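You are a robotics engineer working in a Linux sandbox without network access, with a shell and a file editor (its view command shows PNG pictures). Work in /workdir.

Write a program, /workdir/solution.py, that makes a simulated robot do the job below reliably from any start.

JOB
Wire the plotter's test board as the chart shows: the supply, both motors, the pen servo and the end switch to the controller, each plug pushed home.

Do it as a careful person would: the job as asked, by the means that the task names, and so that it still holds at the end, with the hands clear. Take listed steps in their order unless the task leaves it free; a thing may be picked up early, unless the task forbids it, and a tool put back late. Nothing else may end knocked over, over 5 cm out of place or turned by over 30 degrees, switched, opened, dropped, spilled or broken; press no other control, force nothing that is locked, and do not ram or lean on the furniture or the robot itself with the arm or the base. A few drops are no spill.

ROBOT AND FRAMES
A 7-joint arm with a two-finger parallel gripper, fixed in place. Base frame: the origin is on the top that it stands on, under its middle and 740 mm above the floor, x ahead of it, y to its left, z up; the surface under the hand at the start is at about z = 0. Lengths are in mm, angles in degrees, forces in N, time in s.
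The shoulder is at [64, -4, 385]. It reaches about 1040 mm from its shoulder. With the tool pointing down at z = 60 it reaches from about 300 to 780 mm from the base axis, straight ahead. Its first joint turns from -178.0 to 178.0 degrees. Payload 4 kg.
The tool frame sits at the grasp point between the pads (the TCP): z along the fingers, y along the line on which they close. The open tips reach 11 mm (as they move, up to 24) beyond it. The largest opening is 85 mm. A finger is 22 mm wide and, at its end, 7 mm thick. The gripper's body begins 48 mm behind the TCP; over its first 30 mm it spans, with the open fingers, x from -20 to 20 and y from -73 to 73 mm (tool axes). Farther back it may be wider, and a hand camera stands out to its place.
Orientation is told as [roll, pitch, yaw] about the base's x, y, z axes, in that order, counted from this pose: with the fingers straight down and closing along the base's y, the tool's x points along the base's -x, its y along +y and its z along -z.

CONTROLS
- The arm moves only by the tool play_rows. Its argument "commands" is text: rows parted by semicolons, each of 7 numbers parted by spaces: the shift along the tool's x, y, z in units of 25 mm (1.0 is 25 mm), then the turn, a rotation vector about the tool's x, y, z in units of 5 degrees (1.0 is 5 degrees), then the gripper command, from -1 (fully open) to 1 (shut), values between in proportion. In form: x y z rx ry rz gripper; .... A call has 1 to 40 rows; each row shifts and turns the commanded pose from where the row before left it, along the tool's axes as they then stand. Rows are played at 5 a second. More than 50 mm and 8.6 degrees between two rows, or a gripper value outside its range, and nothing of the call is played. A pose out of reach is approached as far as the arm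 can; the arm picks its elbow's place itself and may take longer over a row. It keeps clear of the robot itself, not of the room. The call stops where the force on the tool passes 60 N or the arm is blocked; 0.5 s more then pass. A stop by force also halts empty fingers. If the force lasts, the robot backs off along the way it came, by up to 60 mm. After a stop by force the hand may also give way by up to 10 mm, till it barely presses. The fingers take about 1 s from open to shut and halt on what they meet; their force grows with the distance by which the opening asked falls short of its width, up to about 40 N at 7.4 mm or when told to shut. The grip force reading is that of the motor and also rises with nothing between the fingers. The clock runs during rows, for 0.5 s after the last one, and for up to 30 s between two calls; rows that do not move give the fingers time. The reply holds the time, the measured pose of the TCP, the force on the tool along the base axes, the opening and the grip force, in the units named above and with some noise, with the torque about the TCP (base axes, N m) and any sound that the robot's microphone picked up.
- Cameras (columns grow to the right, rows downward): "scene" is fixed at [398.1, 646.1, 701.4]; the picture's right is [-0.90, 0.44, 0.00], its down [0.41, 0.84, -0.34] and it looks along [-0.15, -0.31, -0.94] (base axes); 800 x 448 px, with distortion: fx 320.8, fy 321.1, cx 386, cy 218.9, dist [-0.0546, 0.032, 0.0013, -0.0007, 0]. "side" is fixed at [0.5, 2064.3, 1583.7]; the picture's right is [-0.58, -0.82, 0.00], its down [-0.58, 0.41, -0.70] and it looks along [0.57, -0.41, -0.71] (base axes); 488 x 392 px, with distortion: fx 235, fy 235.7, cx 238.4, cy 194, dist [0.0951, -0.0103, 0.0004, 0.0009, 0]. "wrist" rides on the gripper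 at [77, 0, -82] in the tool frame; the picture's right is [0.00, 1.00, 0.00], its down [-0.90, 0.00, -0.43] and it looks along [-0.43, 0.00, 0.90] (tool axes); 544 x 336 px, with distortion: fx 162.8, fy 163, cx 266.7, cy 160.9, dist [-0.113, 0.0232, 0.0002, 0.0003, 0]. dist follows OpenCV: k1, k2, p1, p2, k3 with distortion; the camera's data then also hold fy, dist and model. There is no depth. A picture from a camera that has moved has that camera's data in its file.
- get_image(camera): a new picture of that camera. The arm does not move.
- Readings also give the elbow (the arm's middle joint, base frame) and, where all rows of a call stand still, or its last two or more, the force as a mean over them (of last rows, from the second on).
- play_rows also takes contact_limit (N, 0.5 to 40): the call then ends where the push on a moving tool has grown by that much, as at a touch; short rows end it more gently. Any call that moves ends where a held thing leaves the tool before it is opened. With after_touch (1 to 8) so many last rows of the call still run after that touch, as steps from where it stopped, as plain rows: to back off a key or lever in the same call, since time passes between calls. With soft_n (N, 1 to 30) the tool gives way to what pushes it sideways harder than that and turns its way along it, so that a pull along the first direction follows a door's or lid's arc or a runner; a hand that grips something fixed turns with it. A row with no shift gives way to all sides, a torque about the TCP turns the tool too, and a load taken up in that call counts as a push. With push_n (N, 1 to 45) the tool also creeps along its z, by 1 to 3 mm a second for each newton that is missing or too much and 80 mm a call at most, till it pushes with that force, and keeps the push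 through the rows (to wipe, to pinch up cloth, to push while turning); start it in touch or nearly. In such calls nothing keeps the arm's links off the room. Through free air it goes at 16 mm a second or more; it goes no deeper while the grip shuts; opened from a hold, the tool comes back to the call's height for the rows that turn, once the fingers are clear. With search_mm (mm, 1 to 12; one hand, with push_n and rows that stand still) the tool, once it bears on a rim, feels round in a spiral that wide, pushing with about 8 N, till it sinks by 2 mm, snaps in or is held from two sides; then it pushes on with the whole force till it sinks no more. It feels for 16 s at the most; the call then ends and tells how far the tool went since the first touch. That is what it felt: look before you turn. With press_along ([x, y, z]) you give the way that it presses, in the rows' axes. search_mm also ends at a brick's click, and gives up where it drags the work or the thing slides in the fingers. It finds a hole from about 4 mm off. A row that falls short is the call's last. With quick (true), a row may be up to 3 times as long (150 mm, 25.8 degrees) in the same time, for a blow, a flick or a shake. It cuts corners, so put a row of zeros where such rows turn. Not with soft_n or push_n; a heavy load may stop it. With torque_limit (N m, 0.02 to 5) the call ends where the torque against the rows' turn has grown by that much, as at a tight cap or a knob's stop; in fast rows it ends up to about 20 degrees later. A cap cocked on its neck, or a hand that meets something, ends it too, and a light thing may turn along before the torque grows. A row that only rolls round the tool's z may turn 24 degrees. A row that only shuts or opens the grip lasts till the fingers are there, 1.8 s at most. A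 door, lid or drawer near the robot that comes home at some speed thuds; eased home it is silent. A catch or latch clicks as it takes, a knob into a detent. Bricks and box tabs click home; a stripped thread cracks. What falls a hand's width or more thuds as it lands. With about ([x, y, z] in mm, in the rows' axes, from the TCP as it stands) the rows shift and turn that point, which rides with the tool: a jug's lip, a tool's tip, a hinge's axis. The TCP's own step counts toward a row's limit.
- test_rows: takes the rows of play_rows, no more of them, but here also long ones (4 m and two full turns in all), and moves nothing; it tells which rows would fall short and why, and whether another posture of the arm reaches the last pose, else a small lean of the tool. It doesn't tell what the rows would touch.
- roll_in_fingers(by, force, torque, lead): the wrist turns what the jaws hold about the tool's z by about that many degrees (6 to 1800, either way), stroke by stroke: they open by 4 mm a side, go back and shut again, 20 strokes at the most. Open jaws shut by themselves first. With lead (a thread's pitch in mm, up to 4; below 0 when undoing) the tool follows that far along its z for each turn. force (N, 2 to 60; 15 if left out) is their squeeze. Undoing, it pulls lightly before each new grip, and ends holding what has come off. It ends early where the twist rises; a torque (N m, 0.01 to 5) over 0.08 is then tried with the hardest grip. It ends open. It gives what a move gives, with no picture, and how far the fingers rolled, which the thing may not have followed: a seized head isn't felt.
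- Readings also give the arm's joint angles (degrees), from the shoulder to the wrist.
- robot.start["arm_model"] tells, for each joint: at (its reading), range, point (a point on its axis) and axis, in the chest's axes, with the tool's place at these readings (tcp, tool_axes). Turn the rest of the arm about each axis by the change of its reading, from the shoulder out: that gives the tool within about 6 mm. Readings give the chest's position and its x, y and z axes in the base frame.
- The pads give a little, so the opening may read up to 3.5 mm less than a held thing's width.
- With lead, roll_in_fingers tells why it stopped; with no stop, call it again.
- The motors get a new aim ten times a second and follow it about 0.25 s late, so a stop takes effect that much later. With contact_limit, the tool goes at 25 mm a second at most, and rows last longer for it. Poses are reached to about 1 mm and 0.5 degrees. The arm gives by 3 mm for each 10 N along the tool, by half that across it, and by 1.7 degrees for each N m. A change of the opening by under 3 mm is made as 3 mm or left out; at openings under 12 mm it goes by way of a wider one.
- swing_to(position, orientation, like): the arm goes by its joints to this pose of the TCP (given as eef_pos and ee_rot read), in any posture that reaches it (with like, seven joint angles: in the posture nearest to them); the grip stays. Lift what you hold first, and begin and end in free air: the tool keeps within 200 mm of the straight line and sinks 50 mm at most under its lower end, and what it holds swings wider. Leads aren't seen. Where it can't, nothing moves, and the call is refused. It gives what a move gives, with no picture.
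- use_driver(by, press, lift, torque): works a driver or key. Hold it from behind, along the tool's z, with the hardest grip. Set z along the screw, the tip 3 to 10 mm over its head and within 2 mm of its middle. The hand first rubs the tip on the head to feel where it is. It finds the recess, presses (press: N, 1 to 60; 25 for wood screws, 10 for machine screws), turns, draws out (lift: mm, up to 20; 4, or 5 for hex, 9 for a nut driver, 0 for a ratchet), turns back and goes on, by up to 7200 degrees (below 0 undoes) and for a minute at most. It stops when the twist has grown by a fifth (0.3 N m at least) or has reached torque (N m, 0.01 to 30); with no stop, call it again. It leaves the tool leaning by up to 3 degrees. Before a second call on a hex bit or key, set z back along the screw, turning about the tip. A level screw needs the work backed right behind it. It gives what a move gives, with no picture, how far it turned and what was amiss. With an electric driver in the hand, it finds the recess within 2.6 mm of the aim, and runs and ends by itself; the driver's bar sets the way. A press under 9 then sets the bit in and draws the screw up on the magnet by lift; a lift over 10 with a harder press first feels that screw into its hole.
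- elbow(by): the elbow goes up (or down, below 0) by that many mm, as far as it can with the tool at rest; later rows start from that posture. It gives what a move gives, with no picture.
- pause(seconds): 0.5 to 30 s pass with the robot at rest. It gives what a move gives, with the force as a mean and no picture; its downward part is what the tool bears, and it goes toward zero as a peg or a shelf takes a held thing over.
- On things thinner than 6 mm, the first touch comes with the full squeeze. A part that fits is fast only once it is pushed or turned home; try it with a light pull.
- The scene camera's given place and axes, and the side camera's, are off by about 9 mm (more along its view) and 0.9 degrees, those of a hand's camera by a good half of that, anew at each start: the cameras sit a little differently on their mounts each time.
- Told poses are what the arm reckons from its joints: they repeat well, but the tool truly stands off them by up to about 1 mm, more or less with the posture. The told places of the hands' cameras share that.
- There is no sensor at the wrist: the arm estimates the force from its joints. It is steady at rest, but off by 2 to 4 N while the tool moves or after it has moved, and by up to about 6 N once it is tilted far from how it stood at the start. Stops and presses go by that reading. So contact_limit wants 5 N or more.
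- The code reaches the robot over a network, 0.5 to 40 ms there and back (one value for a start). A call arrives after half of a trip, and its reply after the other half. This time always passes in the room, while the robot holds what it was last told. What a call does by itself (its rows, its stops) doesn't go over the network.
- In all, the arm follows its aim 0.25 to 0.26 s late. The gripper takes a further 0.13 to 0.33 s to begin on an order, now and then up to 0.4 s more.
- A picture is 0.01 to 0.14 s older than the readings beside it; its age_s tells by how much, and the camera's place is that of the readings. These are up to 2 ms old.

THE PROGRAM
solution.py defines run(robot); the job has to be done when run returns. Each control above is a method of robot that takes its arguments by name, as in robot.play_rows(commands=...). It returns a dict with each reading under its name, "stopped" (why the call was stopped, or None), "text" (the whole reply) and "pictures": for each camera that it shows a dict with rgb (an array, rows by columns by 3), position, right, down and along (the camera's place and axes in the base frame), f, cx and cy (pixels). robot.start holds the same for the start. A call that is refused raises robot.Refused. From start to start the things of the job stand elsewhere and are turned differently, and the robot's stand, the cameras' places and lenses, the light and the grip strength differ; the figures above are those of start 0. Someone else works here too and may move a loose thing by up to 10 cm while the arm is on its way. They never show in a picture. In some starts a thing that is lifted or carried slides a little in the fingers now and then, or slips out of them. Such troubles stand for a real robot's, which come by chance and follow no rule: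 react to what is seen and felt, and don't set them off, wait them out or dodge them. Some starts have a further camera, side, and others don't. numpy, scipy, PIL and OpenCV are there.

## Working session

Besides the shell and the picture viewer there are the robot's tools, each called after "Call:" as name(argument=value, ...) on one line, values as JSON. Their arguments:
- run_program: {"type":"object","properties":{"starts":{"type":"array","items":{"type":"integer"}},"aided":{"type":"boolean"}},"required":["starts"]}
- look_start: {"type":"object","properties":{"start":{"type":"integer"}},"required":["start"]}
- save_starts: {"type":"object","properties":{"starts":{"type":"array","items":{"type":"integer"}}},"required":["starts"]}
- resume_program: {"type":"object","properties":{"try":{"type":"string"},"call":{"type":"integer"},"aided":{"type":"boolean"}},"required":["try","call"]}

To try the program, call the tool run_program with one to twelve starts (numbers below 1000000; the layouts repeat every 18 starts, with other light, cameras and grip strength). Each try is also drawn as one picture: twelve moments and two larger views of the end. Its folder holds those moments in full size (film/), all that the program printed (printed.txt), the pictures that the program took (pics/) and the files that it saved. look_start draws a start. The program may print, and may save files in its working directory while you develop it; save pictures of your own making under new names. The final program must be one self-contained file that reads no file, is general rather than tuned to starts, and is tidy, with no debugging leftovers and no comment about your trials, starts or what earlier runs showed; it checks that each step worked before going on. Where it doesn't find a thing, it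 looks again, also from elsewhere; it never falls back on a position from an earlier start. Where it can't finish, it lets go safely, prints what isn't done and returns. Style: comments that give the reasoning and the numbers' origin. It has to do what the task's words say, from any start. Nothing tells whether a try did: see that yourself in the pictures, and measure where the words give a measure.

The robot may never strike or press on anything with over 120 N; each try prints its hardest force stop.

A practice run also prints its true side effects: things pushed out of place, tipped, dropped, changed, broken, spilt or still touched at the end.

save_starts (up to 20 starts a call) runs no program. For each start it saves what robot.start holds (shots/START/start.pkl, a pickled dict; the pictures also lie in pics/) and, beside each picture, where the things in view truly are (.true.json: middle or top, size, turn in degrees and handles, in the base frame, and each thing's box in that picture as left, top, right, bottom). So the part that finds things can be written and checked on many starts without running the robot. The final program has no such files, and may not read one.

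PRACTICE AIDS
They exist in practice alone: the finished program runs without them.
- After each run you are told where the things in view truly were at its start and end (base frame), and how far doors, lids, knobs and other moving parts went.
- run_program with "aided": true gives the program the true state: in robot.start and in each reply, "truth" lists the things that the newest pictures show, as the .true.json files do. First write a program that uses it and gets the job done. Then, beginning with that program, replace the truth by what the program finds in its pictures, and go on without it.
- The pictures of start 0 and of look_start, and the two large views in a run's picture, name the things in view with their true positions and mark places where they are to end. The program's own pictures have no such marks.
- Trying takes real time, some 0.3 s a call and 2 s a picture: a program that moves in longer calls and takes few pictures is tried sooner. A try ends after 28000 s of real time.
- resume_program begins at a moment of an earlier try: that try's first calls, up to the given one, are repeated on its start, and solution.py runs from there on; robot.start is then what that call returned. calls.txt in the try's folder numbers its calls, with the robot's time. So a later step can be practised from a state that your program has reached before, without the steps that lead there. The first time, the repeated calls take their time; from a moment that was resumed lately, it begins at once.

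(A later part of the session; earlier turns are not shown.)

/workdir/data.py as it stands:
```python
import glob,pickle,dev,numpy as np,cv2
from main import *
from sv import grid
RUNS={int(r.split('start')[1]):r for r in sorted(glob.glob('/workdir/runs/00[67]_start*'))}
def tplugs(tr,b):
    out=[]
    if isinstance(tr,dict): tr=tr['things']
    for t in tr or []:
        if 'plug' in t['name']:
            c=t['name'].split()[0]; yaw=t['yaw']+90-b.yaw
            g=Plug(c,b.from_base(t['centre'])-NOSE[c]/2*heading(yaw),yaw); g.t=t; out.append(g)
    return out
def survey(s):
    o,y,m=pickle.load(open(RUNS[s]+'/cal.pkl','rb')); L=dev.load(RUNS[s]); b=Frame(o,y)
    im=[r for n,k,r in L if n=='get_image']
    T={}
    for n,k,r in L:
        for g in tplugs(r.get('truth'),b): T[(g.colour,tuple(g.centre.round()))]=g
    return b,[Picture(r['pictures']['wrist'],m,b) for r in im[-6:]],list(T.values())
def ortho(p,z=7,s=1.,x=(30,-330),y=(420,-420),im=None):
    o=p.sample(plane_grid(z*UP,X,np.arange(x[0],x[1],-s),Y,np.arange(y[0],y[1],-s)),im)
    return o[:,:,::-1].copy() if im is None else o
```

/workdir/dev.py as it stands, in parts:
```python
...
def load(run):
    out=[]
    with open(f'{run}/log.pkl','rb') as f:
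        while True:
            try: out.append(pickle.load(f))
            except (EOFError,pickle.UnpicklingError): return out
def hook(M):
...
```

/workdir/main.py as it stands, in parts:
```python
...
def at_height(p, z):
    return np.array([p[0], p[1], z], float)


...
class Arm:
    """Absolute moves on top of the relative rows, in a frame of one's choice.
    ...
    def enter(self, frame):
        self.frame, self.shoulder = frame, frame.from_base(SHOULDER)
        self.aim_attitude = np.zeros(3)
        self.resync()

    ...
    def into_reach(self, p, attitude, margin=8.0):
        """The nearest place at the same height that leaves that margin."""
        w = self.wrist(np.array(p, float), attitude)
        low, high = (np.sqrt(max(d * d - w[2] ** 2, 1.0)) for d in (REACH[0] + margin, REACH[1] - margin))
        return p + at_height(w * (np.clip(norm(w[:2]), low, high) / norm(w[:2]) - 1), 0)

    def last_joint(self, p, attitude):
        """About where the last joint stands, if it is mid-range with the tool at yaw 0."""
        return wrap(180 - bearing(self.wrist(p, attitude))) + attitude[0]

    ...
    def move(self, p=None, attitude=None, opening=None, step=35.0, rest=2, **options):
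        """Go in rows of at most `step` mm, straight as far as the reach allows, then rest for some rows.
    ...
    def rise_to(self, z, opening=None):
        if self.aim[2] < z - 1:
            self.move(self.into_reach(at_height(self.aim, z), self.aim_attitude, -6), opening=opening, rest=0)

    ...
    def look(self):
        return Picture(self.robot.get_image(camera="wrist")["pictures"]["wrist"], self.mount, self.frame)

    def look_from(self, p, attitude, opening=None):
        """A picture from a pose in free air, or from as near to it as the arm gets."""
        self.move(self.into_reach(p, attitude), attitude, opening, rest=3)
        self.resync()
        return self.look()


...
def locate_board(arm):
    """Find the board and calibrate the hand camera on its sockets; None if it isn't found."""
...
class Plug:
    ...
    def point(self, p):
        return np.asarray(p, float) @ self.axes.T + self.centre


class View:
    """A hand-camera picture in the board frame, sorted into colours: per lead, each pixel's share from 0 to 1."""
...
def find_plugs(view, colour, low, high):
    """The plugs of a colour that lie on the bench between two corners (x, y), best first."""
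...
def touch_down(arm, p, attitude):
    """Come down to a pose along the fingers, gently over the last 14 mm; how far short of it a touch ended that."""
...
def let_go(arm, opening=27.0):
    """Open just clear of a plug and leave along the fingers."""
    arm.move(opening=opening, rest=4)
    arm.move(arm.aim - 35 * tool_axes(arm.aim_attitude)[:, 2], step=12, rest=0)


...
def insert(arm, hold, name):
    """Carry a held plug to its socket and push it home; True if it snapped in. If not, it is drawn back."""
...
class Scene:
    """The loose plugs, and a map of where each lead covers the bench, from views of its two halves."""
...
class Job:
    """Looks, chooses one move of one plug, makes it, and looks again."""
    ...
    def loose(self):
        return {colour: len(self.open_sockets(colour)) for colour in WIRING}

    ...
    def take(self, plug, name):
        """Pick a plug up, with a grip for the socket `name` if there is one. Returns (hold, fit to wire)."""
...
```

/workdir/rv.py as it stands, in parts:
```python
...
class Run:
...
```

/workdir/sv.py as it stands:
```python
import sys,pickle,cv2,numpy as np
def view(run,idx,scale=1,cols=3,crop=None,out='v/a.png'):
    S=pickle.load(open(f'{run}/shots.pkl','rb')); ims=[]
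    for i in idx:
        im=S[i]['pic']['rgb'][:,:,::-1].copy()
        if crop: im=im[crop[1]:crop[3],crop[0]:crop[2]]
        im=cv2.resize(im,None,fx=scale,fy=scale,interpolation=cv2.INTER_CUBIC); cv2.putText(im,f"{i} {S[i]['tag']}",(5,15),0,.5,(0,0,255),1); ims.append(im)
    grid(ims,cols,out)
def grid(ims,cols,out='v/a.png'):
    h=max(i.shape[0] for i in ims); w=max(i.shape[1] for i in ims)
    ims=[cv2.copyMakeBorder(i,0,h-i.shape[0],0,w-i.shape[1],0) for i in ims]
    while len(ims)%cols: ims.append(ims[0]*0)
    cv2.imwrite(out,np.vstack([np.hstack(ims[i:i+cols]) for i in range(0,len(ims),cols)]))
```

```bash
cd /workdir && head -c 5200 runs/014_start11/printed.txt | cut -c1-190; python3 - <<'E'
import rv,cv2,numpy as np
from sv import grid
R=rv.Run('014_start11')
I=[c['i'] for c in R.calls if c['name']=='get_image' and c['k']['camera']=='scene']
ims=[]
for n,i in enumerate(I[:28]):
    im=R.calls[i]['r']['pictures']['scene']['rgb'][:,:,::-1].copy()[60:400,330:800]; cv2.putText(im,str(n),(5,20),0,.7,(255,0,255),2); ims.append(im)
grid([ims[k] for k in (0,1,2,3,4,6,8,9,10,11,12,13,20,23,24,25,26,27)],4,'v/a.png')
E
```

```text
picked tcp (-95.2,-311.1,105.3) -19 | [('(-73.9,-255.0,6.8)', -19, 90, [0.0, 14.0]), ('(-92.8,-311.9,85.8)', -20, 90, [80.0, 93.0])]
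up tcp (-116.9,-240.2,201.1) -19 | [('(-66.5,-246.0,8.8)', 70, 85, [-1.0, 18.0]), ('(-113.9,-240.9,181.8)', -20, 90, [175.0, 188.0])]
up tcp (-116.5,-240.5,301.1) -19 | [('(-75.4,-236.9,14.8)', 115, 49, [-4.0, 34.0]), ('(-113.9,-241.9,281.8)', -20, 90, [276.0, 289.0])]
up tcp (-115.7,-240.8,361.1) -19 | [('(-131.0,-219.8,20.8)', 142, 12, [2.0, 40.0]), ('(-112.9,-241.9,341.8)', -20, 90, [336.0, 349.0])]
up tcp (-116.1,-241.7,430.9) -19 | [('(-183.7,-210.3,88.8)', 150, 3, [72.0, 107.0]), ('(-113.9,-242.9,411.8)', -20, 90, [405.0, 418.0])]
over tcp (-148.4,-230.6,431.1) -90 | [('(-158.0,-183.2,87.8)', 78, 5, [70.0, 105.0]), ('(-149.2,-234.3,411.8)', -89, 90, [406.0, 419.0])]
rest tcp (-148.4,-230.6,431.2) -90 | [('(-145.9,-174.2,87.8)', 79, 4, [70.0, 106.0]), ('(-149.2,-234.3,411.8)', -89, 90, [406.0, 419.0])]
down tcp (-148.7,-250.3,391.3) -90 | [('(-141.8,-179.2,48.8)', 80, 3, [32.0, 67.0]), ('(-149.2,-253.3,371.8)', -89, 90, [366.0, 379.0])]
down tcp (-149.1,-290.4,366.6) -90 | [('(-140.7,-206.3,25.8)', 81, 4, [8.0, 44.0]), ('(-149.1,-293.3,347.8)', -89, 90, [341.0, 354.0])]
down tcp (-148.2,-340.7,331.0) -90 | [('(-140.9,-218.2,16.8)', 79, 16, [-1.0, 36.0]), ('(-149.1,-343.3,311.8)', -89, 90, [306.0, 319.0])]
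down tcp (-148.6,-389.6,270.8) -90 | [('(-148.4,-227.1,12.8)', 71, 56, [-4.0, 30.0]), ('(-149.0,-393.3,251.8)', -90, 90, [245.0, 258.0])]
down tcp (-149.2,-439.2,190.9) -90 | [('(-148.2,-226.2,7.8)', 103, 90, [0.0, 16.0]), ('(-149.0,-442.3,171.8)', -90, 90, [165.0, 179.0])]
down tcp (-149.1,-469.4,111.1) -90 | [('(-150.6,-219.3,8.8)', -98, 90, [0.0, 19.0]), ('(-149.0,-472.3,91.8)', -90, 90, [86.0, 99.0])]
left tcp (-149.9,-470.1,63.1) -90 | [('(-160.0,-220.3,6.8)', -91, 90, [0.0, 13.0]), ('(-143.9,-475.3,9.8)', 91, 90, [0.0, 19.0])]
picked tcp (-91.2,-166.8,105.8) 0 | [('(-88.7,-107.4,6.8)', 1, 90, [0.0, 14.0]), ('(-88.6,-167.3,86.8)', 0, 90, [80.0, 93.0])]
up tcp (-135.4,-106.7,200.6) 0 | [('(-84.3,-96.8,8.8)', 88, 85, [-1.0, 18.0]), ('(-132.7,-106.3,180.8)', 0, 90, [175.0, 188.0])]
up tcp (-135.2,-107.0,300.9) 0 | [('(-100.2,-92.7,12.8)', 131, 48, [-6.0, 32.0]), ('(-132.7,-107.3,281.8)', 0, 90, [275.0, 288.0])]
up tcp (-135.2,-106.6,360.6) 0 | [('(-158.9,-94.7,21.8)', 162, 12, [3.0, 41.0]), ('(-132.7,-106.3,341.8)', 0, 90, [335.0, 348.0])]
up tcp (-135.3,-106.3,430.5) 0 | [('(-206.8,-99.2,90.8)', 169, 3, [73.0, 109.0]), ('(-132.7,-106.3,411.8)', 0, 90, [405.0, 418.0])]
over tcp (-59.9,-379.0,431.3) -150 | [('(16.7,-364.6,93.8)', 18, 7, [75.0, 112.0]), ('(-63.2,-380.9,412.8)', -149, 91, [406.0, 419.0])]
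rest tcp (-59.9,-378.9,431.2) -150 | [('(2.7,-358.7,90.8)', 19, 4, [73.0, 109.0]), ('(-63.2,-380.9,411.8)', -149, 91, [406.0, 419.0])]
down tcp (-77.4,-389.0,391.1) -150 | [('(-7.3,-362.8,51.8)', 20, 4, [34.0, 70.0]), ('(-80.2,-391.0,371.8)', -149, 91, [366.0, 379.0])]
down tcp (-111.9,-409.1,366.6) -150 | [('(-33.2,-374.9,27.8)', 21, 5, [10.0, 47.0]), ('(-115.1,-411.0,347.8)', -150, 91, [341.0, 354.0])]
down tcp (-155.5,-434.2,331.9) -150 | [('(-45.2,-380.8,16.8)', 20, 18, [-2.0, 37.0]), ('(-158.1,-436.1,312.8)', -150, 91, [306.0, 320.0])]
down tcp (-199.0,-459.2,272.3) -150 | [('(-53.3,-379.5,12.8)', 16, 50, [-6.0, 32.0]), ('(-201.1,-461.1,252.8)', -150, 91, [247.0, 260.0])]
down tcp (-241.9,-483.9,192.2) -150 | [('(-49.8,-381.6,7.8)', 106, 90, [0.0, 16.0]), ('(-244.1,-486.1,172.8)', -150, 91, [166.0, 180.0])]
down tcp (-268.1,-498.6,112.8) -150 | [('(-48.3,-382.4,7.8)', 112, 87, [0.0, 17.0]), ('(-271.1,-500.1,93.8)', -150, 91, [87.0, 100.0])]
left tcp (-267.8,-499.4,61.0) -150 | [('(-44.3,-396.0,6.8)', -16, 90, [0.0, 13.0]), ('(-271.4,-501.7,6.8)', -125, 86, [-1.0, 15.0])]
picked tcp (-92.3,29.9,105.2) 9 | [('(-90.2,30.1,86.8)', 9, 90, [80.0, 93.0]), ('(-81.2,-29.8,6.8)', 7, 90, [0.0, 14.0])]
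up tcp (-125.5,-38.0,199.7) 9 | [('(-123.2,-37.9,180.8)', 9, 90, [175.0, 188.0]), ('(-75.9,-40.3,8.8)', -80, 84, [-1.0, 19.0])]
up tcp (-125.5,-39.2,300.3) 9 | [('(-123.2,-38.9,281.8)', 9, 90, [275.0, 288.0]), ('(-93.6,-47.6,13.8)', -114, 47, [-4.0, 33.0])]
up tcp (-125.4,-38.6,360.3) 9 | [('(-123.2,-37.9,341.8)', 9, 90, [335.0, 348.0]), ('(-148.6,-55.5,22.8)', -153, 11, [4.0, 41.0])]
up tcp (-125.2,-38.8,430.1) 9 | [('(-123.2,-38.9,411.8)', 9, 90, [405.0, 418.0]), ('(-175.5,-54.8,89.8)', -157, 5, [73.0, 108.0])]
over tcp (-149.5,59.0,430.5) -90 | [('(-149.3,56.7,411.8)', -90, 90, [406.0, 419.0]), ('(-172.0,73.9,92.8)', 109, 13, [74.0, 112.0])]
rest tcp (-149.5,59.0,430.5) -90 | [('(-149.3,56.7,411.8)', -90, 90, [406.0, 419.0]), ('(-162.3,105.8,89.8)', 105, 6, [72.0, 108.0])]
down tcp (-149.0,39.2,390.4) -90 | [('(-149.3,36.7,371.8)', -90, 90, [365.0, 379.0]), ('(-161.4,105.8,50.8)', 103, 3, [34.0, 69.0])]
down tcp (-148.9,-1.4,365.4) -90 | [('(-149.2,-4.3,346.8)', -90, 90, [340.0, 354.0]), ('(-160.6,83.7,27.8)', 100, 5, [10.0, 46.0])]
down tcp (-149.7,-51.2,330.6) -90 | [('(-150.2,-53.3,311.8)', -90, 90, [306.0, 319.0]), ('(-160.6,82.7,22.8)', 100, 12, [5.0, 41.0])]
down tcp (-149.9,-100.1,270.3) -90 | [('(-150.2,-102.3,251.8)', -90, 90, [245.0, 259.0]), ('(-159.9,89.7,13.8)Traceback (most recent call last):
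  File "<stdin>", line 3, in <module>
  File "/workdir/rv.py", line 9, in __init__
    cal=next(k for n,k,r in L if n=='tag' and k['name']=='cal'); s.b=Frame(cal['o'],cal['y']); s.m=cal['m']
StopIteration
```

View /workdir/v/a.png

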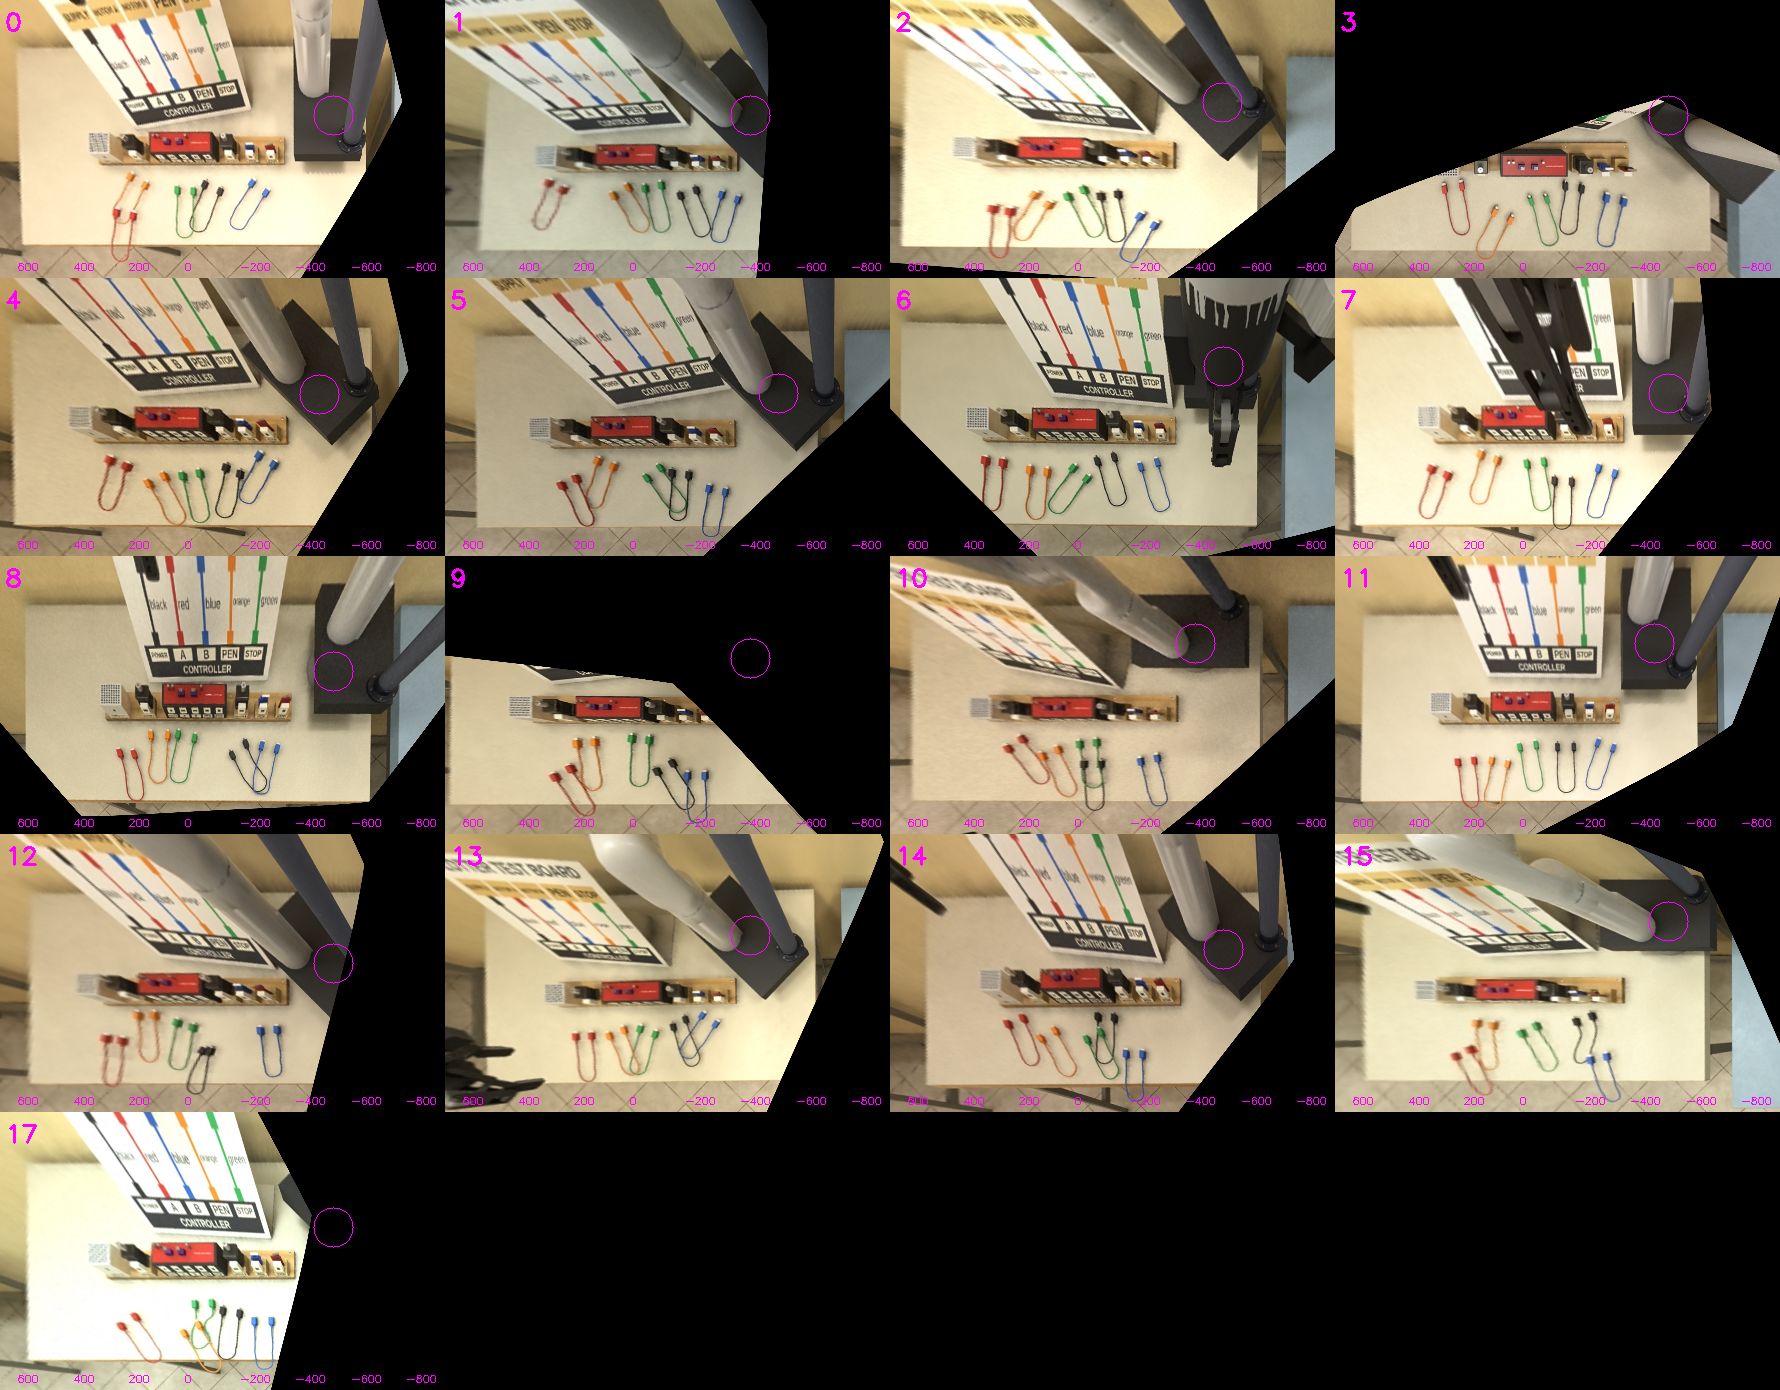

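```bash
cd /workdir && python3 - <<'E' && echo ok
import dev,cv2,numpy as np
from sv import grid
L=[r for n,k,r in dev.load('runs/014_start11') if n=='get_image' and k['camera']=='scene']
ims=[]
for n,r in enumerate(L[:28]):
    im=r['pictures']['scene']['rgb'][:,:,::-1].copy()[0:330,330:800]; cv2.putText(im,str(n),(5,20),0,.7,(255,0,255),2); ims.append(im)
grid([ims[k] for k in (0,1,2,4,8,9,10,11,12,13,26,27)],4,'v/a.png')
E
```

```text
ok
```

View /workdir/v/a.png

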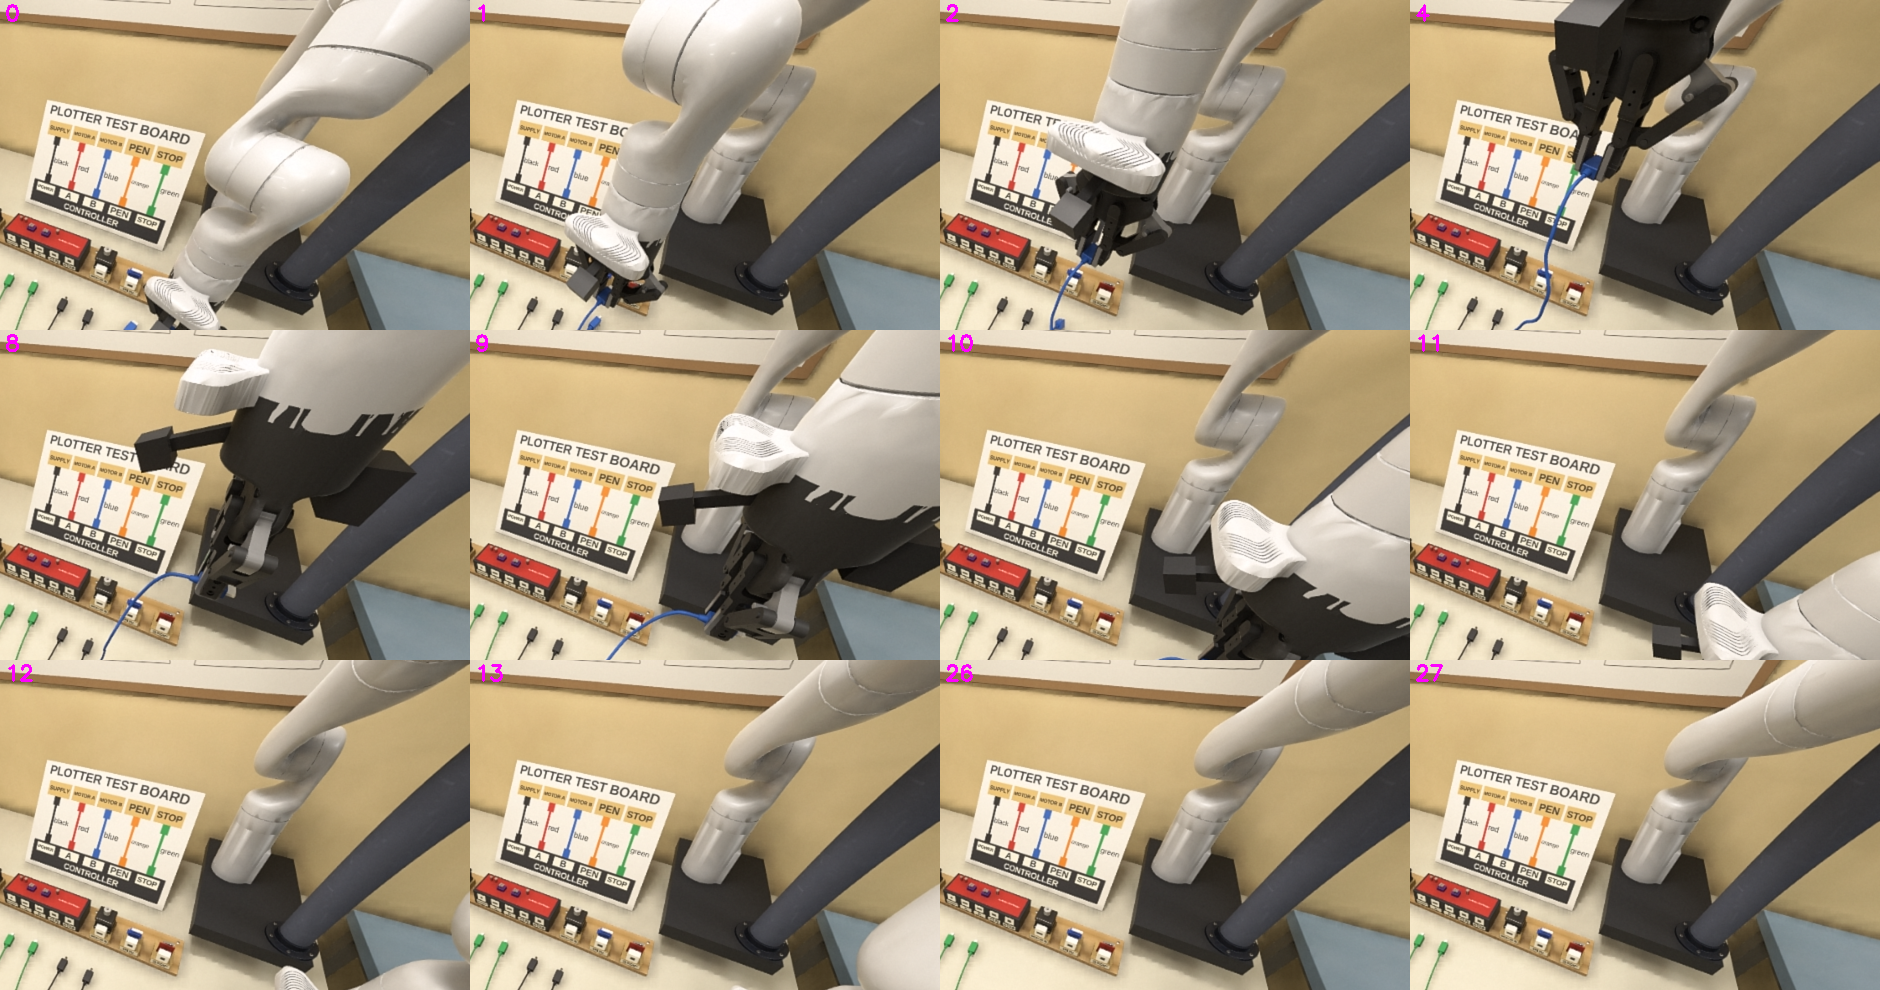

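```bash
cd /workdir && python3 -c "import mujoco" 2>&1 | tail -1; which gcc cc; cat > solution.py <<'E'
import sys,time,os; sys.path.insert(0,'/workdir')
import main,dev,cv2
from main import *
from data import tplugs
V={
 'A':[(-65,0,400,180),(-75,0,355,180),(-130,0,315,180),(-180,10,255,170),(-190,50,200,125),(-130,85,150,70),(-50,80,115,25),(0,62,90,0)],
 'early':[(-65,0,400,180),(-75,0,355,180),(-130,10,315,160),(-165,40,255,110),(-130,70,200,60),(-70,80,150,20),(0,62,90,0)],
 'late':[(-65,0,400,180),(-75,0,355,180),(-130,0,315,180),(-190,0,245,180),(-220,30,170,160),(-200,90,120,100),(-110,110,100,40),(0,62,90,0)],
 'short':[(-50,35,400,135),(-58,42,355,135),(-100,80,315,135),(-130,120,255,110),(-110,150,190,65),(-50,130,130,20),(0,90,90,0)],
 'half':[(0,65,400,90),(0,75,355,90),(-10,130,315,85),(-10,170,255,55),(20,170,190,20),(50,150,130,0),(70,120,90,0)],
 'straightdown':[(-65,0,400,180),(-75,0,355,180),(-110,0,320,170),(-110,30,250,110),(-60,60,170,40),(0,62,90,0)],
}
def T(arm,colour,M,side):
    r=arm.robot.get_image(camera='scene')
    G=[g for g in tplugs(r.get('truth'),arm.frame) if g.colour==colour]
    return sorted(G,key=lambda g:-g.centre[2])
def run(robot):
    k=int(os.getcwd().split('start')[-1].split('/')[0]) if 'start' in os.getcwd() else -1
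    robot=dev.Rec(robot); dev.hook(main)
    arm=Arm(robot); arm.enter(main.locate_board(arm)); job=Job(arm)
    name=list(V)[(k//18)%len(V)]; print(name,os.getcwd()[-20:])
    colour='blue'; y0=-250
    for side,M in ((-1,[-80,-420,0]),(1,[-80,-300,0]),(1,[-80,-470,0]),(-1,[-80,-240,0])):
        v=View(arm.look_from([-110,y0,200],[0,0,0],85.),85.); P=sorted(find_plugs(v,colour,(-280,-600),(-5,-100))[:2],key=lambda p:p.centre[1])
        if len(P)<2: print('lost',len(P)); break
        plug,mate=P[::-side]
        hold,_=job.take(plug,None)
        if hold is None: print('no hold'); break
        top=mate.point([-45,0,0]); att=arm.aim_attitude.copy()
        arm.move(arm.into_reach(at_height(top,250),att),att,step=15,rest=0); arm.move(arm.into_reach(at_height(top,420),att),att,step=15)
        out=[]
        for j,(x,y,z,yaw) in enumerate(V[name]):
            p=np.array(M,float)+[x,y*side,z]; att=np.array([yaw*side,0,0.]); lj=arm.last_joint(p,att); att[0]-=lj-np.clip(lj,-164,164)
            arm.move(p,att,step=15,rest=8 if j==0 else 0)
            if j>2:
                arm.move(rest=1); G=T(arm,colour,M,side); out.append(G[-1].t['foot_top_z'][1]-G[-1].t['foot_top_z'][0] if G else 0)
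        touch_down(arm,at_height(arm.aim,26),att); let_go(arm); arm.rise_to(105)
        y0=M[1]+30*side; dev.tag('after'); arm.look_from([-110,y0,200],[0,0,0],85.)
        print(side,round(arm.width),[int(o) for o in out],[(dev.fmt((g.centre-M)[:2].round()*[1,side]),round(g.yaw*side),g.t['foot_top_z']) for g in T(arm,colour,M,side)])
E
```

```text
which: no gcc in (/usr/local/sbin:/usr/local/bin:/usr/sbin:/usr/bin:/sbin:/bin)
which: no cc in (/usr/local/sbin:/usr/local/bin:/usr/sbin:/usr/bin:/sbin:/bin)
```

Call:
run_program(starts=[11,29,47,65,83,101], aided=true)

```text
start 11: the program ran to its end; ended at 239 s after 178 calls; force stops 0; side effects: none; picture: runs/015_start11/film.png
truly, at the start (base frame, mm): black lead middle [312.0, 472.0, 3.0]; black plug middle [343.0, 368.0, 7.0], turned 180.0 degrees; black plug middle [283.0, 368.0, 7.0], turned 180.0 degrees; red lead middle [668.0, 524.0, 3.0]; red plug middle [708.0, 423.0, 7.0], turned -175.0 degrees; red plug middle [648.0, 418.0, 7.0], turned -175.0 degrees; blue lead middle [198.0, 462.0, 3.0]; blue plug middle [194.0, 354.0, 7.0], turned 161.0 degrees; blue plug middle [137.0, 374.0, 7.0], turned 161.0 degrees; orange lead middle [575.0, 526.0, 3.0]; orange plug middle [583.0, 419.0, 7.0], turned 168.0 degrees; orange plug middle [524.0, 431.0, 7.0], turned 168.0 degrees; green lead middle [436.0, 468.0, 3.0]; green plug middle [481.0, 370.0, 7.0], turned -172.0 degrees; green plug middle [422.0, 361.0, 7.0], turned -172.0 degrees; wiring chart middle [390.0, 18.0, 133.0], turned 179.0 degrees
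truly, at the end (base frame, mm): black lead middle [312.0, 472.0, 3.0]; black plug middle [343.0, 368.0, 7.0], turned 180.0 degrees; black plug middle [283.0, 368.0, 7.0], turned 180.0 degrees; red lead middle [668.0, 524.0, 3.0]; red plug middle [708.0, 423.0, 7.0], turned -175.0 degrees; red plug middle [648.0, 418.0, 7.0], turned -175.0 degrees; blue lead middle [170.0, 468.0, 6.0]; blue plug middle [201.0, 376.0, 8.0], turned 172.0 degrees; blue plug middle [149.0, 358.0, 8.0], turned -177.0 degrees; orange lead middle [575.0, 526.0, 3.0]; orange plug middle [583.0, 419.0, 7.0], turned 168.0 degrees; orange plug middle [524.0, 431.0, 7.0], turned 168.0 degrees; green lead middle [436.0, 468.0, 3.0]; green plug middle [481.0, 370.0, 7.0], turned -172.0 degrees; green plug middle [422.0, 361.0, 7.0], turned -172.0 degrees; wiring chart middle [390.0, 18.0, 133.0], turned 179.0 degrees
A dir/runs/015_start11
-1 85 [35, 16, 16, 13, 13] [('(-21.0,-30.0)', -16, [0.0, 13.0]), ('(3.0,62.0)', -3, [-1.0, 15.0])]
1 85 [26, 16, 16, 20, 16] [('(1.0,63.0)', -4, [-1.0, 16.0]), ('(-18.0,-23.0)', -14, [-1.0, 15.0])]
1 85 [27, 16, 16, 19, 20] [('(2.0,62.0)', -5, [-2.0, 18.0]), ('(-11.0,6.0)', 2, [-1.0, 15.0])]
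-1 85 [29, 16, 16, 17, 18] [('(-16.0,9.0)', 8, [-2.0, 18.0]), ('(2.0,61.0)', -3, [-1.0, 18.0])]

start 29: the program ran to its end; ended at 230 s after 167 calls; force stops 0; side effects: none; picture: runs/015_start29/film.png
truly, at the start (base frame, mm): black lead middle [312.0, 472.0, 3.0]; black plug middle [343.0, 368.0, 7.0], turned 180.0 degrees; black plug middle [283.0, 368.0, 7.0], turned 180.0 degrees; red lead middle [668.0, 524.0, 3.0]; red plug middle [708.0, 423.0, 7.0], turned -175.0 degrees; red plug middle [648.0, 418.0, 7.0], turned -175.0 degrees; blue lead middle [198.0, 462.0, 3.0]; blue plug middle [194.0, 354.0, 7.0], turned 161.0 degrees; blue plug middle [137.0, 374.0, 7.0], turned 161.0 degrees; orange lead middle [575.0, 526.0, 3.0]; orange plug middle [583.0, 419.0, 7.0], turned 168.0 degrees; orange plug middle [524.0, 431.0, 7.0], turned 168.0 degrees; green lead middle [436.0, 468.0, 3.0]; green plug middle [481.0, 370.0, 7.0], turned -172.0 degrees; green plug middle [422.0, 361.0, 7.0], turned -172.0 degrees; wiring chart middle [390.0, 18.0, 133.0], turned 179.0 degrees
truly, at the end (base frame, mm): black lead middle [312.0, 472.0, 3.0]; black plug middle [343.0, 368.0, 7.0], turned 180.0 degrees; black plug middle [283.0, 368.0, 7.0], turned 180.0 degrees; red lead middle [668.0, 524.0, 3.0]; red plug middle [708.0, 423.0, 7.0], turned -175.0 degrees; red plug middle [648.0, 418.0, 7.0], turned -175.0 degrees; blue lead middle [164.0, 470.0, 6.0]; blue plug middle [207.0, 381.0, 8.0], turned 179.0 degrees; blue plug middle [149.0, 358.0, 8.0], turned -175.0 degrees; orange lead middle [575.0, 526.0, 3.0]; orange plug middle [583.0, 419.0, 7.0], turned 168.0 degrees; orange plug middle [524.0, 431.0, 7.0], turned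 168.0 degrees; green lead middle [436.0, 468.0, 3.0]; green plug middle [481.0, 370.0, 7.0], turned -172.0 degrees; green plug middle [422.0, 361.0, 7.0], turned -172.0 degrees; wiring chart middle [390.0, 18.0, 133.0], turned 179.0 degrees
early dir/runs/015_start29
-1 85 [34, 16, 16, 13] [('(-27.0,-30.0)', -19, [0.0, 13.0]), ('(1.0,63.0)', -5, [-1.0, 16.0])]
1 85 [28, 17, 16, 16] [('(1.0,63.0)', -5, [-1.0, 15.0]), ('(-23.0,-26.0)', -16, [-1.0, 15.0])]
1 85 [28, 17, 16, 20] [('(0.0,63.0)', -7, [-1.0, 18.0]), ('(-23.0,2.0)', -4, [-1.0, 15.0])]
-1 85 [29, 16, 16, 19] [('(-22.0,4.0)', 1, [-2.0, 18.0]), ('(1.0,63.0)', -5, [-1.0, 17.0])]

start 47: the program ran to its end; ended at 247 s after 179 calls; force stops 0; side effects: none; picture: runs/015_start47/film.png
truly, at the start (base frame, mm): black lead middle [312.0, 472.0, 3.0]; black plug middle [343.0, 368.0, 7.0], turned 180.0 degrees; black plug middle [283.0, 368.0, 7.0], turned 180.0 degrees; red lead middle [668.0, 524.0, 3.0]; red plug middle [708.0, 423.0, 7.0], turned -175.0 degrees; red plug middle [648.0, 418.0, 7.0], turned -175.0 degrees; blue lead middle [198.0, 462.0, 3.0]; blue plug middle [194.0, 354.0, 7.0], turned 161.0 degrees; blue plug middle [137.0, 374.0, 7.0], turned 161.0 degrees; orange lead middle [575.0, 526.0, 3.0]; orange plug middle [583.0, 419.0, 7.0], turned 168.0 degrees; orange plug middle [524.0, 431.0, 7.0], turned 168.0 degrees; green lead middle [436.0, 468.0, 3.0]; green plug middle [481.0, 370.0, 7.0], turned -172.0 degrees; green plug middle [422.0, 361.0, 7.0], turned -172.0 degrees
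truly, at the end (base frame, mm): black lead middle [312.0, 472.0, 3.0]; black plug middle [343.0, 368.0, 7.0], turned 180.0 degrees; black plug middle [283.0, 368.0, 7.0], turned 180.0 degrees; red lead middle [668.0, 524.0, 3.0]; red plug middle [708.0, 423.0, 7.0], turned -175.0 degrees; red plug middle [648.0, 418.0, 7.0], turned -175.0 degrees; blue lead middle [166.0, 468.0, 6.0]; blue plug middle [198.0, 375.0, 8.0], turned 173.0 degrees; blue plug middle [150.0, 359.0, 8.0], turned -175.0 degrees; orange lead middle [575.0, 526.0, 3.0]; orange plug middle [583.0, 419.0, 7.0], turned 168.0 degrees; orange plug middle [524.0, 431.0, 7.0], turned 168.0 degrees; green lead middle [436.0, 468.0, 3.0]; green plug middle [481.0, 370.0, 7.0], turned -172.0 degrees; green plug middle [422.0, 361.0, 7.0], turned -172.0 degrees; wiring chart middle [390.0, 18.0, 133.0], turned 179.0 degrees
late dir/runs/015_start47
-1 85 [30, 16, 18, 13, 13] [('(-19.0,-31.0)', -16, [0.0, 13.0]), ('(1.0,63.0)', -3, [-1.0, 16.0])]
1 85 [24, 16, 16, 16, 17] [('(1.0,63.0)', -4, [-1.0, 15.0]), ('(-21.0,-26.0)', -16, [-1.0, 15.0])]
1 85 [24, 16, 16, 17, 17] [('(0.0,63.0)', -7, [-2.0, 18.0]), ('(-12.0,12.0)', 3, [-1.0, 15.0])]
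-1 85 [24, 16, 16, 21, 23] [('(-15.0,13.0)', 7, [-2.0, 18.0]), ('(1.0,62.0)', -5, [-1.0, 17.0])]

start 65: the program ran to its end; ended at 231 s after 167 calls; force stops 0; side effects: none; picture: runs/015_start65/film.png
truly, at the start (base frame, mm): black lead middle [312.0, 472.0, 3.0]; black plug middle [343.0, 368.0, 7.0], turned 180.0 degrees; black plug middle [283.0, 368.0, 7.0], turned 180.0 degrees; red lead middle [668.0, 524.0, 3.0]; red plug middle [708.0, 423.0, 7.0], turned -175.0 degrees; red plug middle [648.0, 418.0, 7.0], turned -175.0 degrees; blue lead middle [198.0, 462.0, 3.0]; blue plug middle [194.0, 354.0, 7.0], turned 161.0 degrees; blue plug middle [137.0, 374.0, 7.0], turned 161.0 degrees; orange lead middle [575.0, 526.0, 3.0]; orange plug middle [583.0, 419.0, 7.0], turned 168.0 degrees; orange plug middle [524.0, 431.0, 7.0], turned 168.0 degrees; green lead middle [436.0, 468.0, 3.0]; green plug middle [481.0, 370.0, 7.0], turned -172.0 degrees; green plug middle [422.0, 361.0, 7.0], turned -172.0 degrees; wiring chart middle [390.0, 18.0, 133.0], turned 179.0 degrees
truly, at the end (base frame, mm): black lead middle [312.0, 472.0, 3.0]; black plug middle [343.0, 368.0, 7.0], turned 180.0 degrees; black plug middle [283.0, 368.0, 7.0], turned 180.0 degrees; red lead middle [668.0, 524.0, 3.0]; red plug middle [708.0, 423.0, 7.0], turned -175.0 degrees; red plug middle [648.0, 418.0, 7.0], turned -175.0 degrees; blue lead middle [133.0, 469.0, 5.0]; blue plug middle [189.0, 381.0, 8.0], turned -171.0 degrees; blue plug middle [120.0, 358.0, 8.0], turned -172.0 degrees; orange lead middle [575.0, 526.0, 3.0]; orange plug middle [583.0, 419.0, 7.0], turned 168.0 degrees; orange plug middle [524.0, 431.0, 7.0], turned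 168.0 degrees; green lead middle [436.0, 468.0, 3.0]; green plug middle [481.0, 370.0, 7.0], turned -172.0 degrees; green plug middle [422.0, 361.0, 7.0], turned -172.0 degrees; wiring chart middle [390.0, 18.0, 133.0], turned 179.0 degrees
short dir/runs/015_start65
-1 85 [34, 16, 18, 13] [('(-6.0,33.0)', -1, [0.0, 13.0]), ('(0.0,89.0)', -5, [0.0, 15.0])]
1 85 [26, 16, 20, 14] [('(2.0,91.0)', -3, [-1.0, 15.0]), ('(-22.0,-7.0)', -19, [0.0, 14.0])]
1 85 [27, 16, 17, 14] [('(-0.0,92.0)', -7, [-1.0, 17.0]), ('(-20.0,19.0)', -11, [0.0, 14.0])]
-1 85 [29, 16, 16, 23] [('(-21.0,21.0)', -9, [-1.0, 17.0]), ('(2.0,90.0)', -8, [-1.0, 17.0])]

start 83: the program ran to its end; ended at 131 s after 93 calls; force stops 0; side effects: none; picture: runs/015_start83/film.png
truly, at the start (base frame, mm): black lead middle [312.0, 472.0, 3.0]; black plug middle [343.0, 368.0, 7.0], turned 180.0 degrees; black plug middle [283.0, 368.0, 7.0], turned 180.0 degrees; red lead middle [668.0, 524.0, 3.0]; red plug middle [708.0, 423.0, 7.0], turned -175.0 degrees; red plug middle [648.0, 418.0, 7.0], turned -175.0 degrees; blue lead middle [198.0, 462.0, 3.0]; blue plug middle [194.0, 354.0, 7.0], turned 161.0 degrees; blue plug middle [137.0, 374.0, 7.0], turned 161.0 degrees; orange lead middle [575.0, 526.0, 3.0]; orange plug middle [583.0, 419.0, 7.0], turned 168.0 degrees; orange plug middle [524.0, 431.0, 7.0], turned 168.0 degrees; green lead middle [436.0, 468.0, 3.0]; green plug middle [481.0, 370.0, 7.0], turned -172.0 degrees; green plug middle [422.0, 361.0, 7.0], turned -172.0 degrees
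truly, at the end (base frame, mm): black lead middle [312.0, 473.0, 3.0]; black plug middle [343.0, 368.0, 7.0], turned 180.0 degrees; black plug middle [283.0, 369.0, 7.0], turned -180.0 degrees; red lead middle [668.0, 524.0, 3.0]; red plug middle [708.0, 423.0, 7.0], turned -175.0 degrees; red plug middle [648.0, 418.0, 7.0], turned -175.0 degrees; blue lead middle [267.0, 411.0, 10.0]; blue plug middle [269.0, 294.0, 28.0], turned 177.0 degrees; blue plug middle [164.0, 357.0, 7.0], turned 136.0 degrees; orange lead middle [575.0, 526.0, 3.0]; orange plug middle [583.0, 419.0, 7.0], turned 168.0 degrees; orange plug middle [524.0, 431.0, 7.0], turned 168.0 degrees; green lead middle [436.0, 468.0, 3.0]; green plug middle [481.0, 370.0, 7.0], turned -172.0 degrees; green plug middle [422.0, 361.0, 7.0], turned -172.0 degrees; wiring chart middle [390.0, 18.0, 133.0], turned 179.0 degrees
half dir/runs/015_start83
-1 85 [35, 16, 21, 13] [('(-2.0,9.0)', -51, [0.0, 13.0]), ('(72.0,120.0)', -12, [-1.0, 15.0])]
1 85 [28, 16, 16, 17] [('(66.0,120.0)', -3, [15.0, 40.0]), ('(4.0,17.0)', -44, [0.0, 14.0])]
lost 1

start 101: the program ran to its end; ended at 221 s after 155 calls; force stops 0; side effects: none; picture: runs/015_start101/film.png
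truly, at the start (base frame, mm): black lead middle [312.0, 472.0, 3.0]; black plug middle [343.0, 368.0, 7.0], turned 180.0 degrees; black plug middle [283.0, 368.0, 7.0], turned 180.0 degrees; red lead middle [668.0, 524.0, 3.0]; red plug middle [708.0, 423.0, 7.0], turned -175.0 degrees; red plug middle [648.0, 418.0, 7.0], turned -175.0 degrees; blue lead middle [198.0, 462.0, 3.0]; blue plug middle [194.0, 354.0, 7.0], turned 161.0 degrees; blue plug middle [137.0, 374.0, 7.0], turned 161.0 degrees; orange lead middle [575.0, 526.0, 3.0]; orange plug middle [583.0, 419.0, 7.0], turned 168.0 degrees; orange plug middle [524.0, 431.0, 7.0], turned 168.0 degrees; green lead middle [436.0, 468.0, 3.0]; green plug middle [481.0, 370.0, 7.0], turned -172.0 degrees; green plug middle [422.0, 361.0, 7.0], turned -172.0 degrees
truly, at the end (base frame, mm): black lead middle [312.0, 472.0, 3.0]; black plug middle [343.0, 368.0, 7.0], turned 180.0 degrees; black plug middle [283.0, 368.0, 7.0], turned 180.0 degrees; red lead middle [668.0, 524.0, 3.0]; red plug middle [708.0, 423.0, 7.0], turned -175.0 degrees; red plug middle [648.0, 418.0, 7.0], turned -175.0 degrees; blue lead middle [176.0, 465.0, 6.0]; blue plug middle [203.0, 369.0, 8.0], turned 170.0 degrees; blue plug middle [149.0, 358.0, 8.0], turned -179.0 degrees; orange lead middle [575.0, 526.0, 3.0]; orange plug middle [583.0, 419.0, 7.0], turned 168.0 degrees; orange plug middle [524.0, 431.0, 7.0], turned 168.0 degrees; green lead middle [436.0, 468.0, 3.0]; green plug middle [481.0, 370.0, 7.0], turned -172.0 degrees; green plug middle [422.0, 361.0, 7.0], turned -172.0 degrees; wiring chart middle [390.0, 18.0, 133.0], turned 179.0 degrees
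straightdown ir/runs/015_start101
-1 85 [31, 16, 13] [('(-12.0,-31.0)', -13, [0.0, 13.0]), ('(1.0,62.0)', -2, [-1.0, 16.0])]
1 85 [29, 16, 16] [('(2.0,62.0)', -3, [-1.0, 16.0]), ('(-13.0,-30.0)', -14, [-1.0, 15.0])]
1 85 [30, 16, 19] [('(2.0,63.0)', -4, [-2.0, 18.0]), ('(-7.0,7.0)', 3, [-1.0, 15.0])]
-1 85 [30, 16, 18] [('(-9.0,7.0)', 10, [-2.0, 18.0]), ('(2.0,62.0)', -1, [-1.0, 17.0])]
```

```bash
cd /workdir && cat > solution.py <<'E'
import sys,time,os; sys.path.insert(0,'/workdir')
import main,dev,cv2
from main import *
from data import tplugs
PATH=[(-65,0,400,180),(-75,0,355,180),(-110,0,320,170),(-110,30,250,110),(-60,60,170,40),(0,62,90,0)]
CASE={5:('black',1),23:('black',-1),41:('green',1),59:('green',-1),13:('black',1),31:('black',-1),49:('blue',1),67:('blue',-1),0:('orange',-1),17:('green',-1)}
def run(robot):
    k=int(os.getcwd().split('start')[-1].split('/')[0])
    robot=dev.Rec(robot); dev.hook(main)
    arm=Arm(robot); arm.enter(main.locate_board(arm)); job=Job(arm)
    colour,side=CASE[k]
    scene=Scene(arm,job.loose()); plug,mate=scene.plugs[colour][::-side]
    hold,_=job.take(plug,None); M=[-80,-420-30*side,0]
    top=mate.point([-45,0,0]); att=arm.aim_attitude.copy(); dev.tag('hang')
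    for z in (250,340,430):
        arm.move(arm.into_reach(at_height(top,z),att),att,step=15); arm.look()
    for j,(x,y,z,yaw) in enumerate(PATH):
        p=np.array(M,float)+[x,y*side,z]; att=np.array([yaw*side,0,0.]); lj=arm.last_joint(p,att); att[0]-=lj-np.clip(lj,-164,164)
        arm.move(p,att,step=15,rest=8 if j==0 else 0)
        if j==0: arm.look()
    touch_down(arm,at_height(arm.aim,26),att); let_go(arm); arm.rise_to(105); dev.tag('after')
    for y in (-440,-150,150): arm.look_from([-110,y,200],[0,0,0],85.)
E
```

```text
(no output)
```

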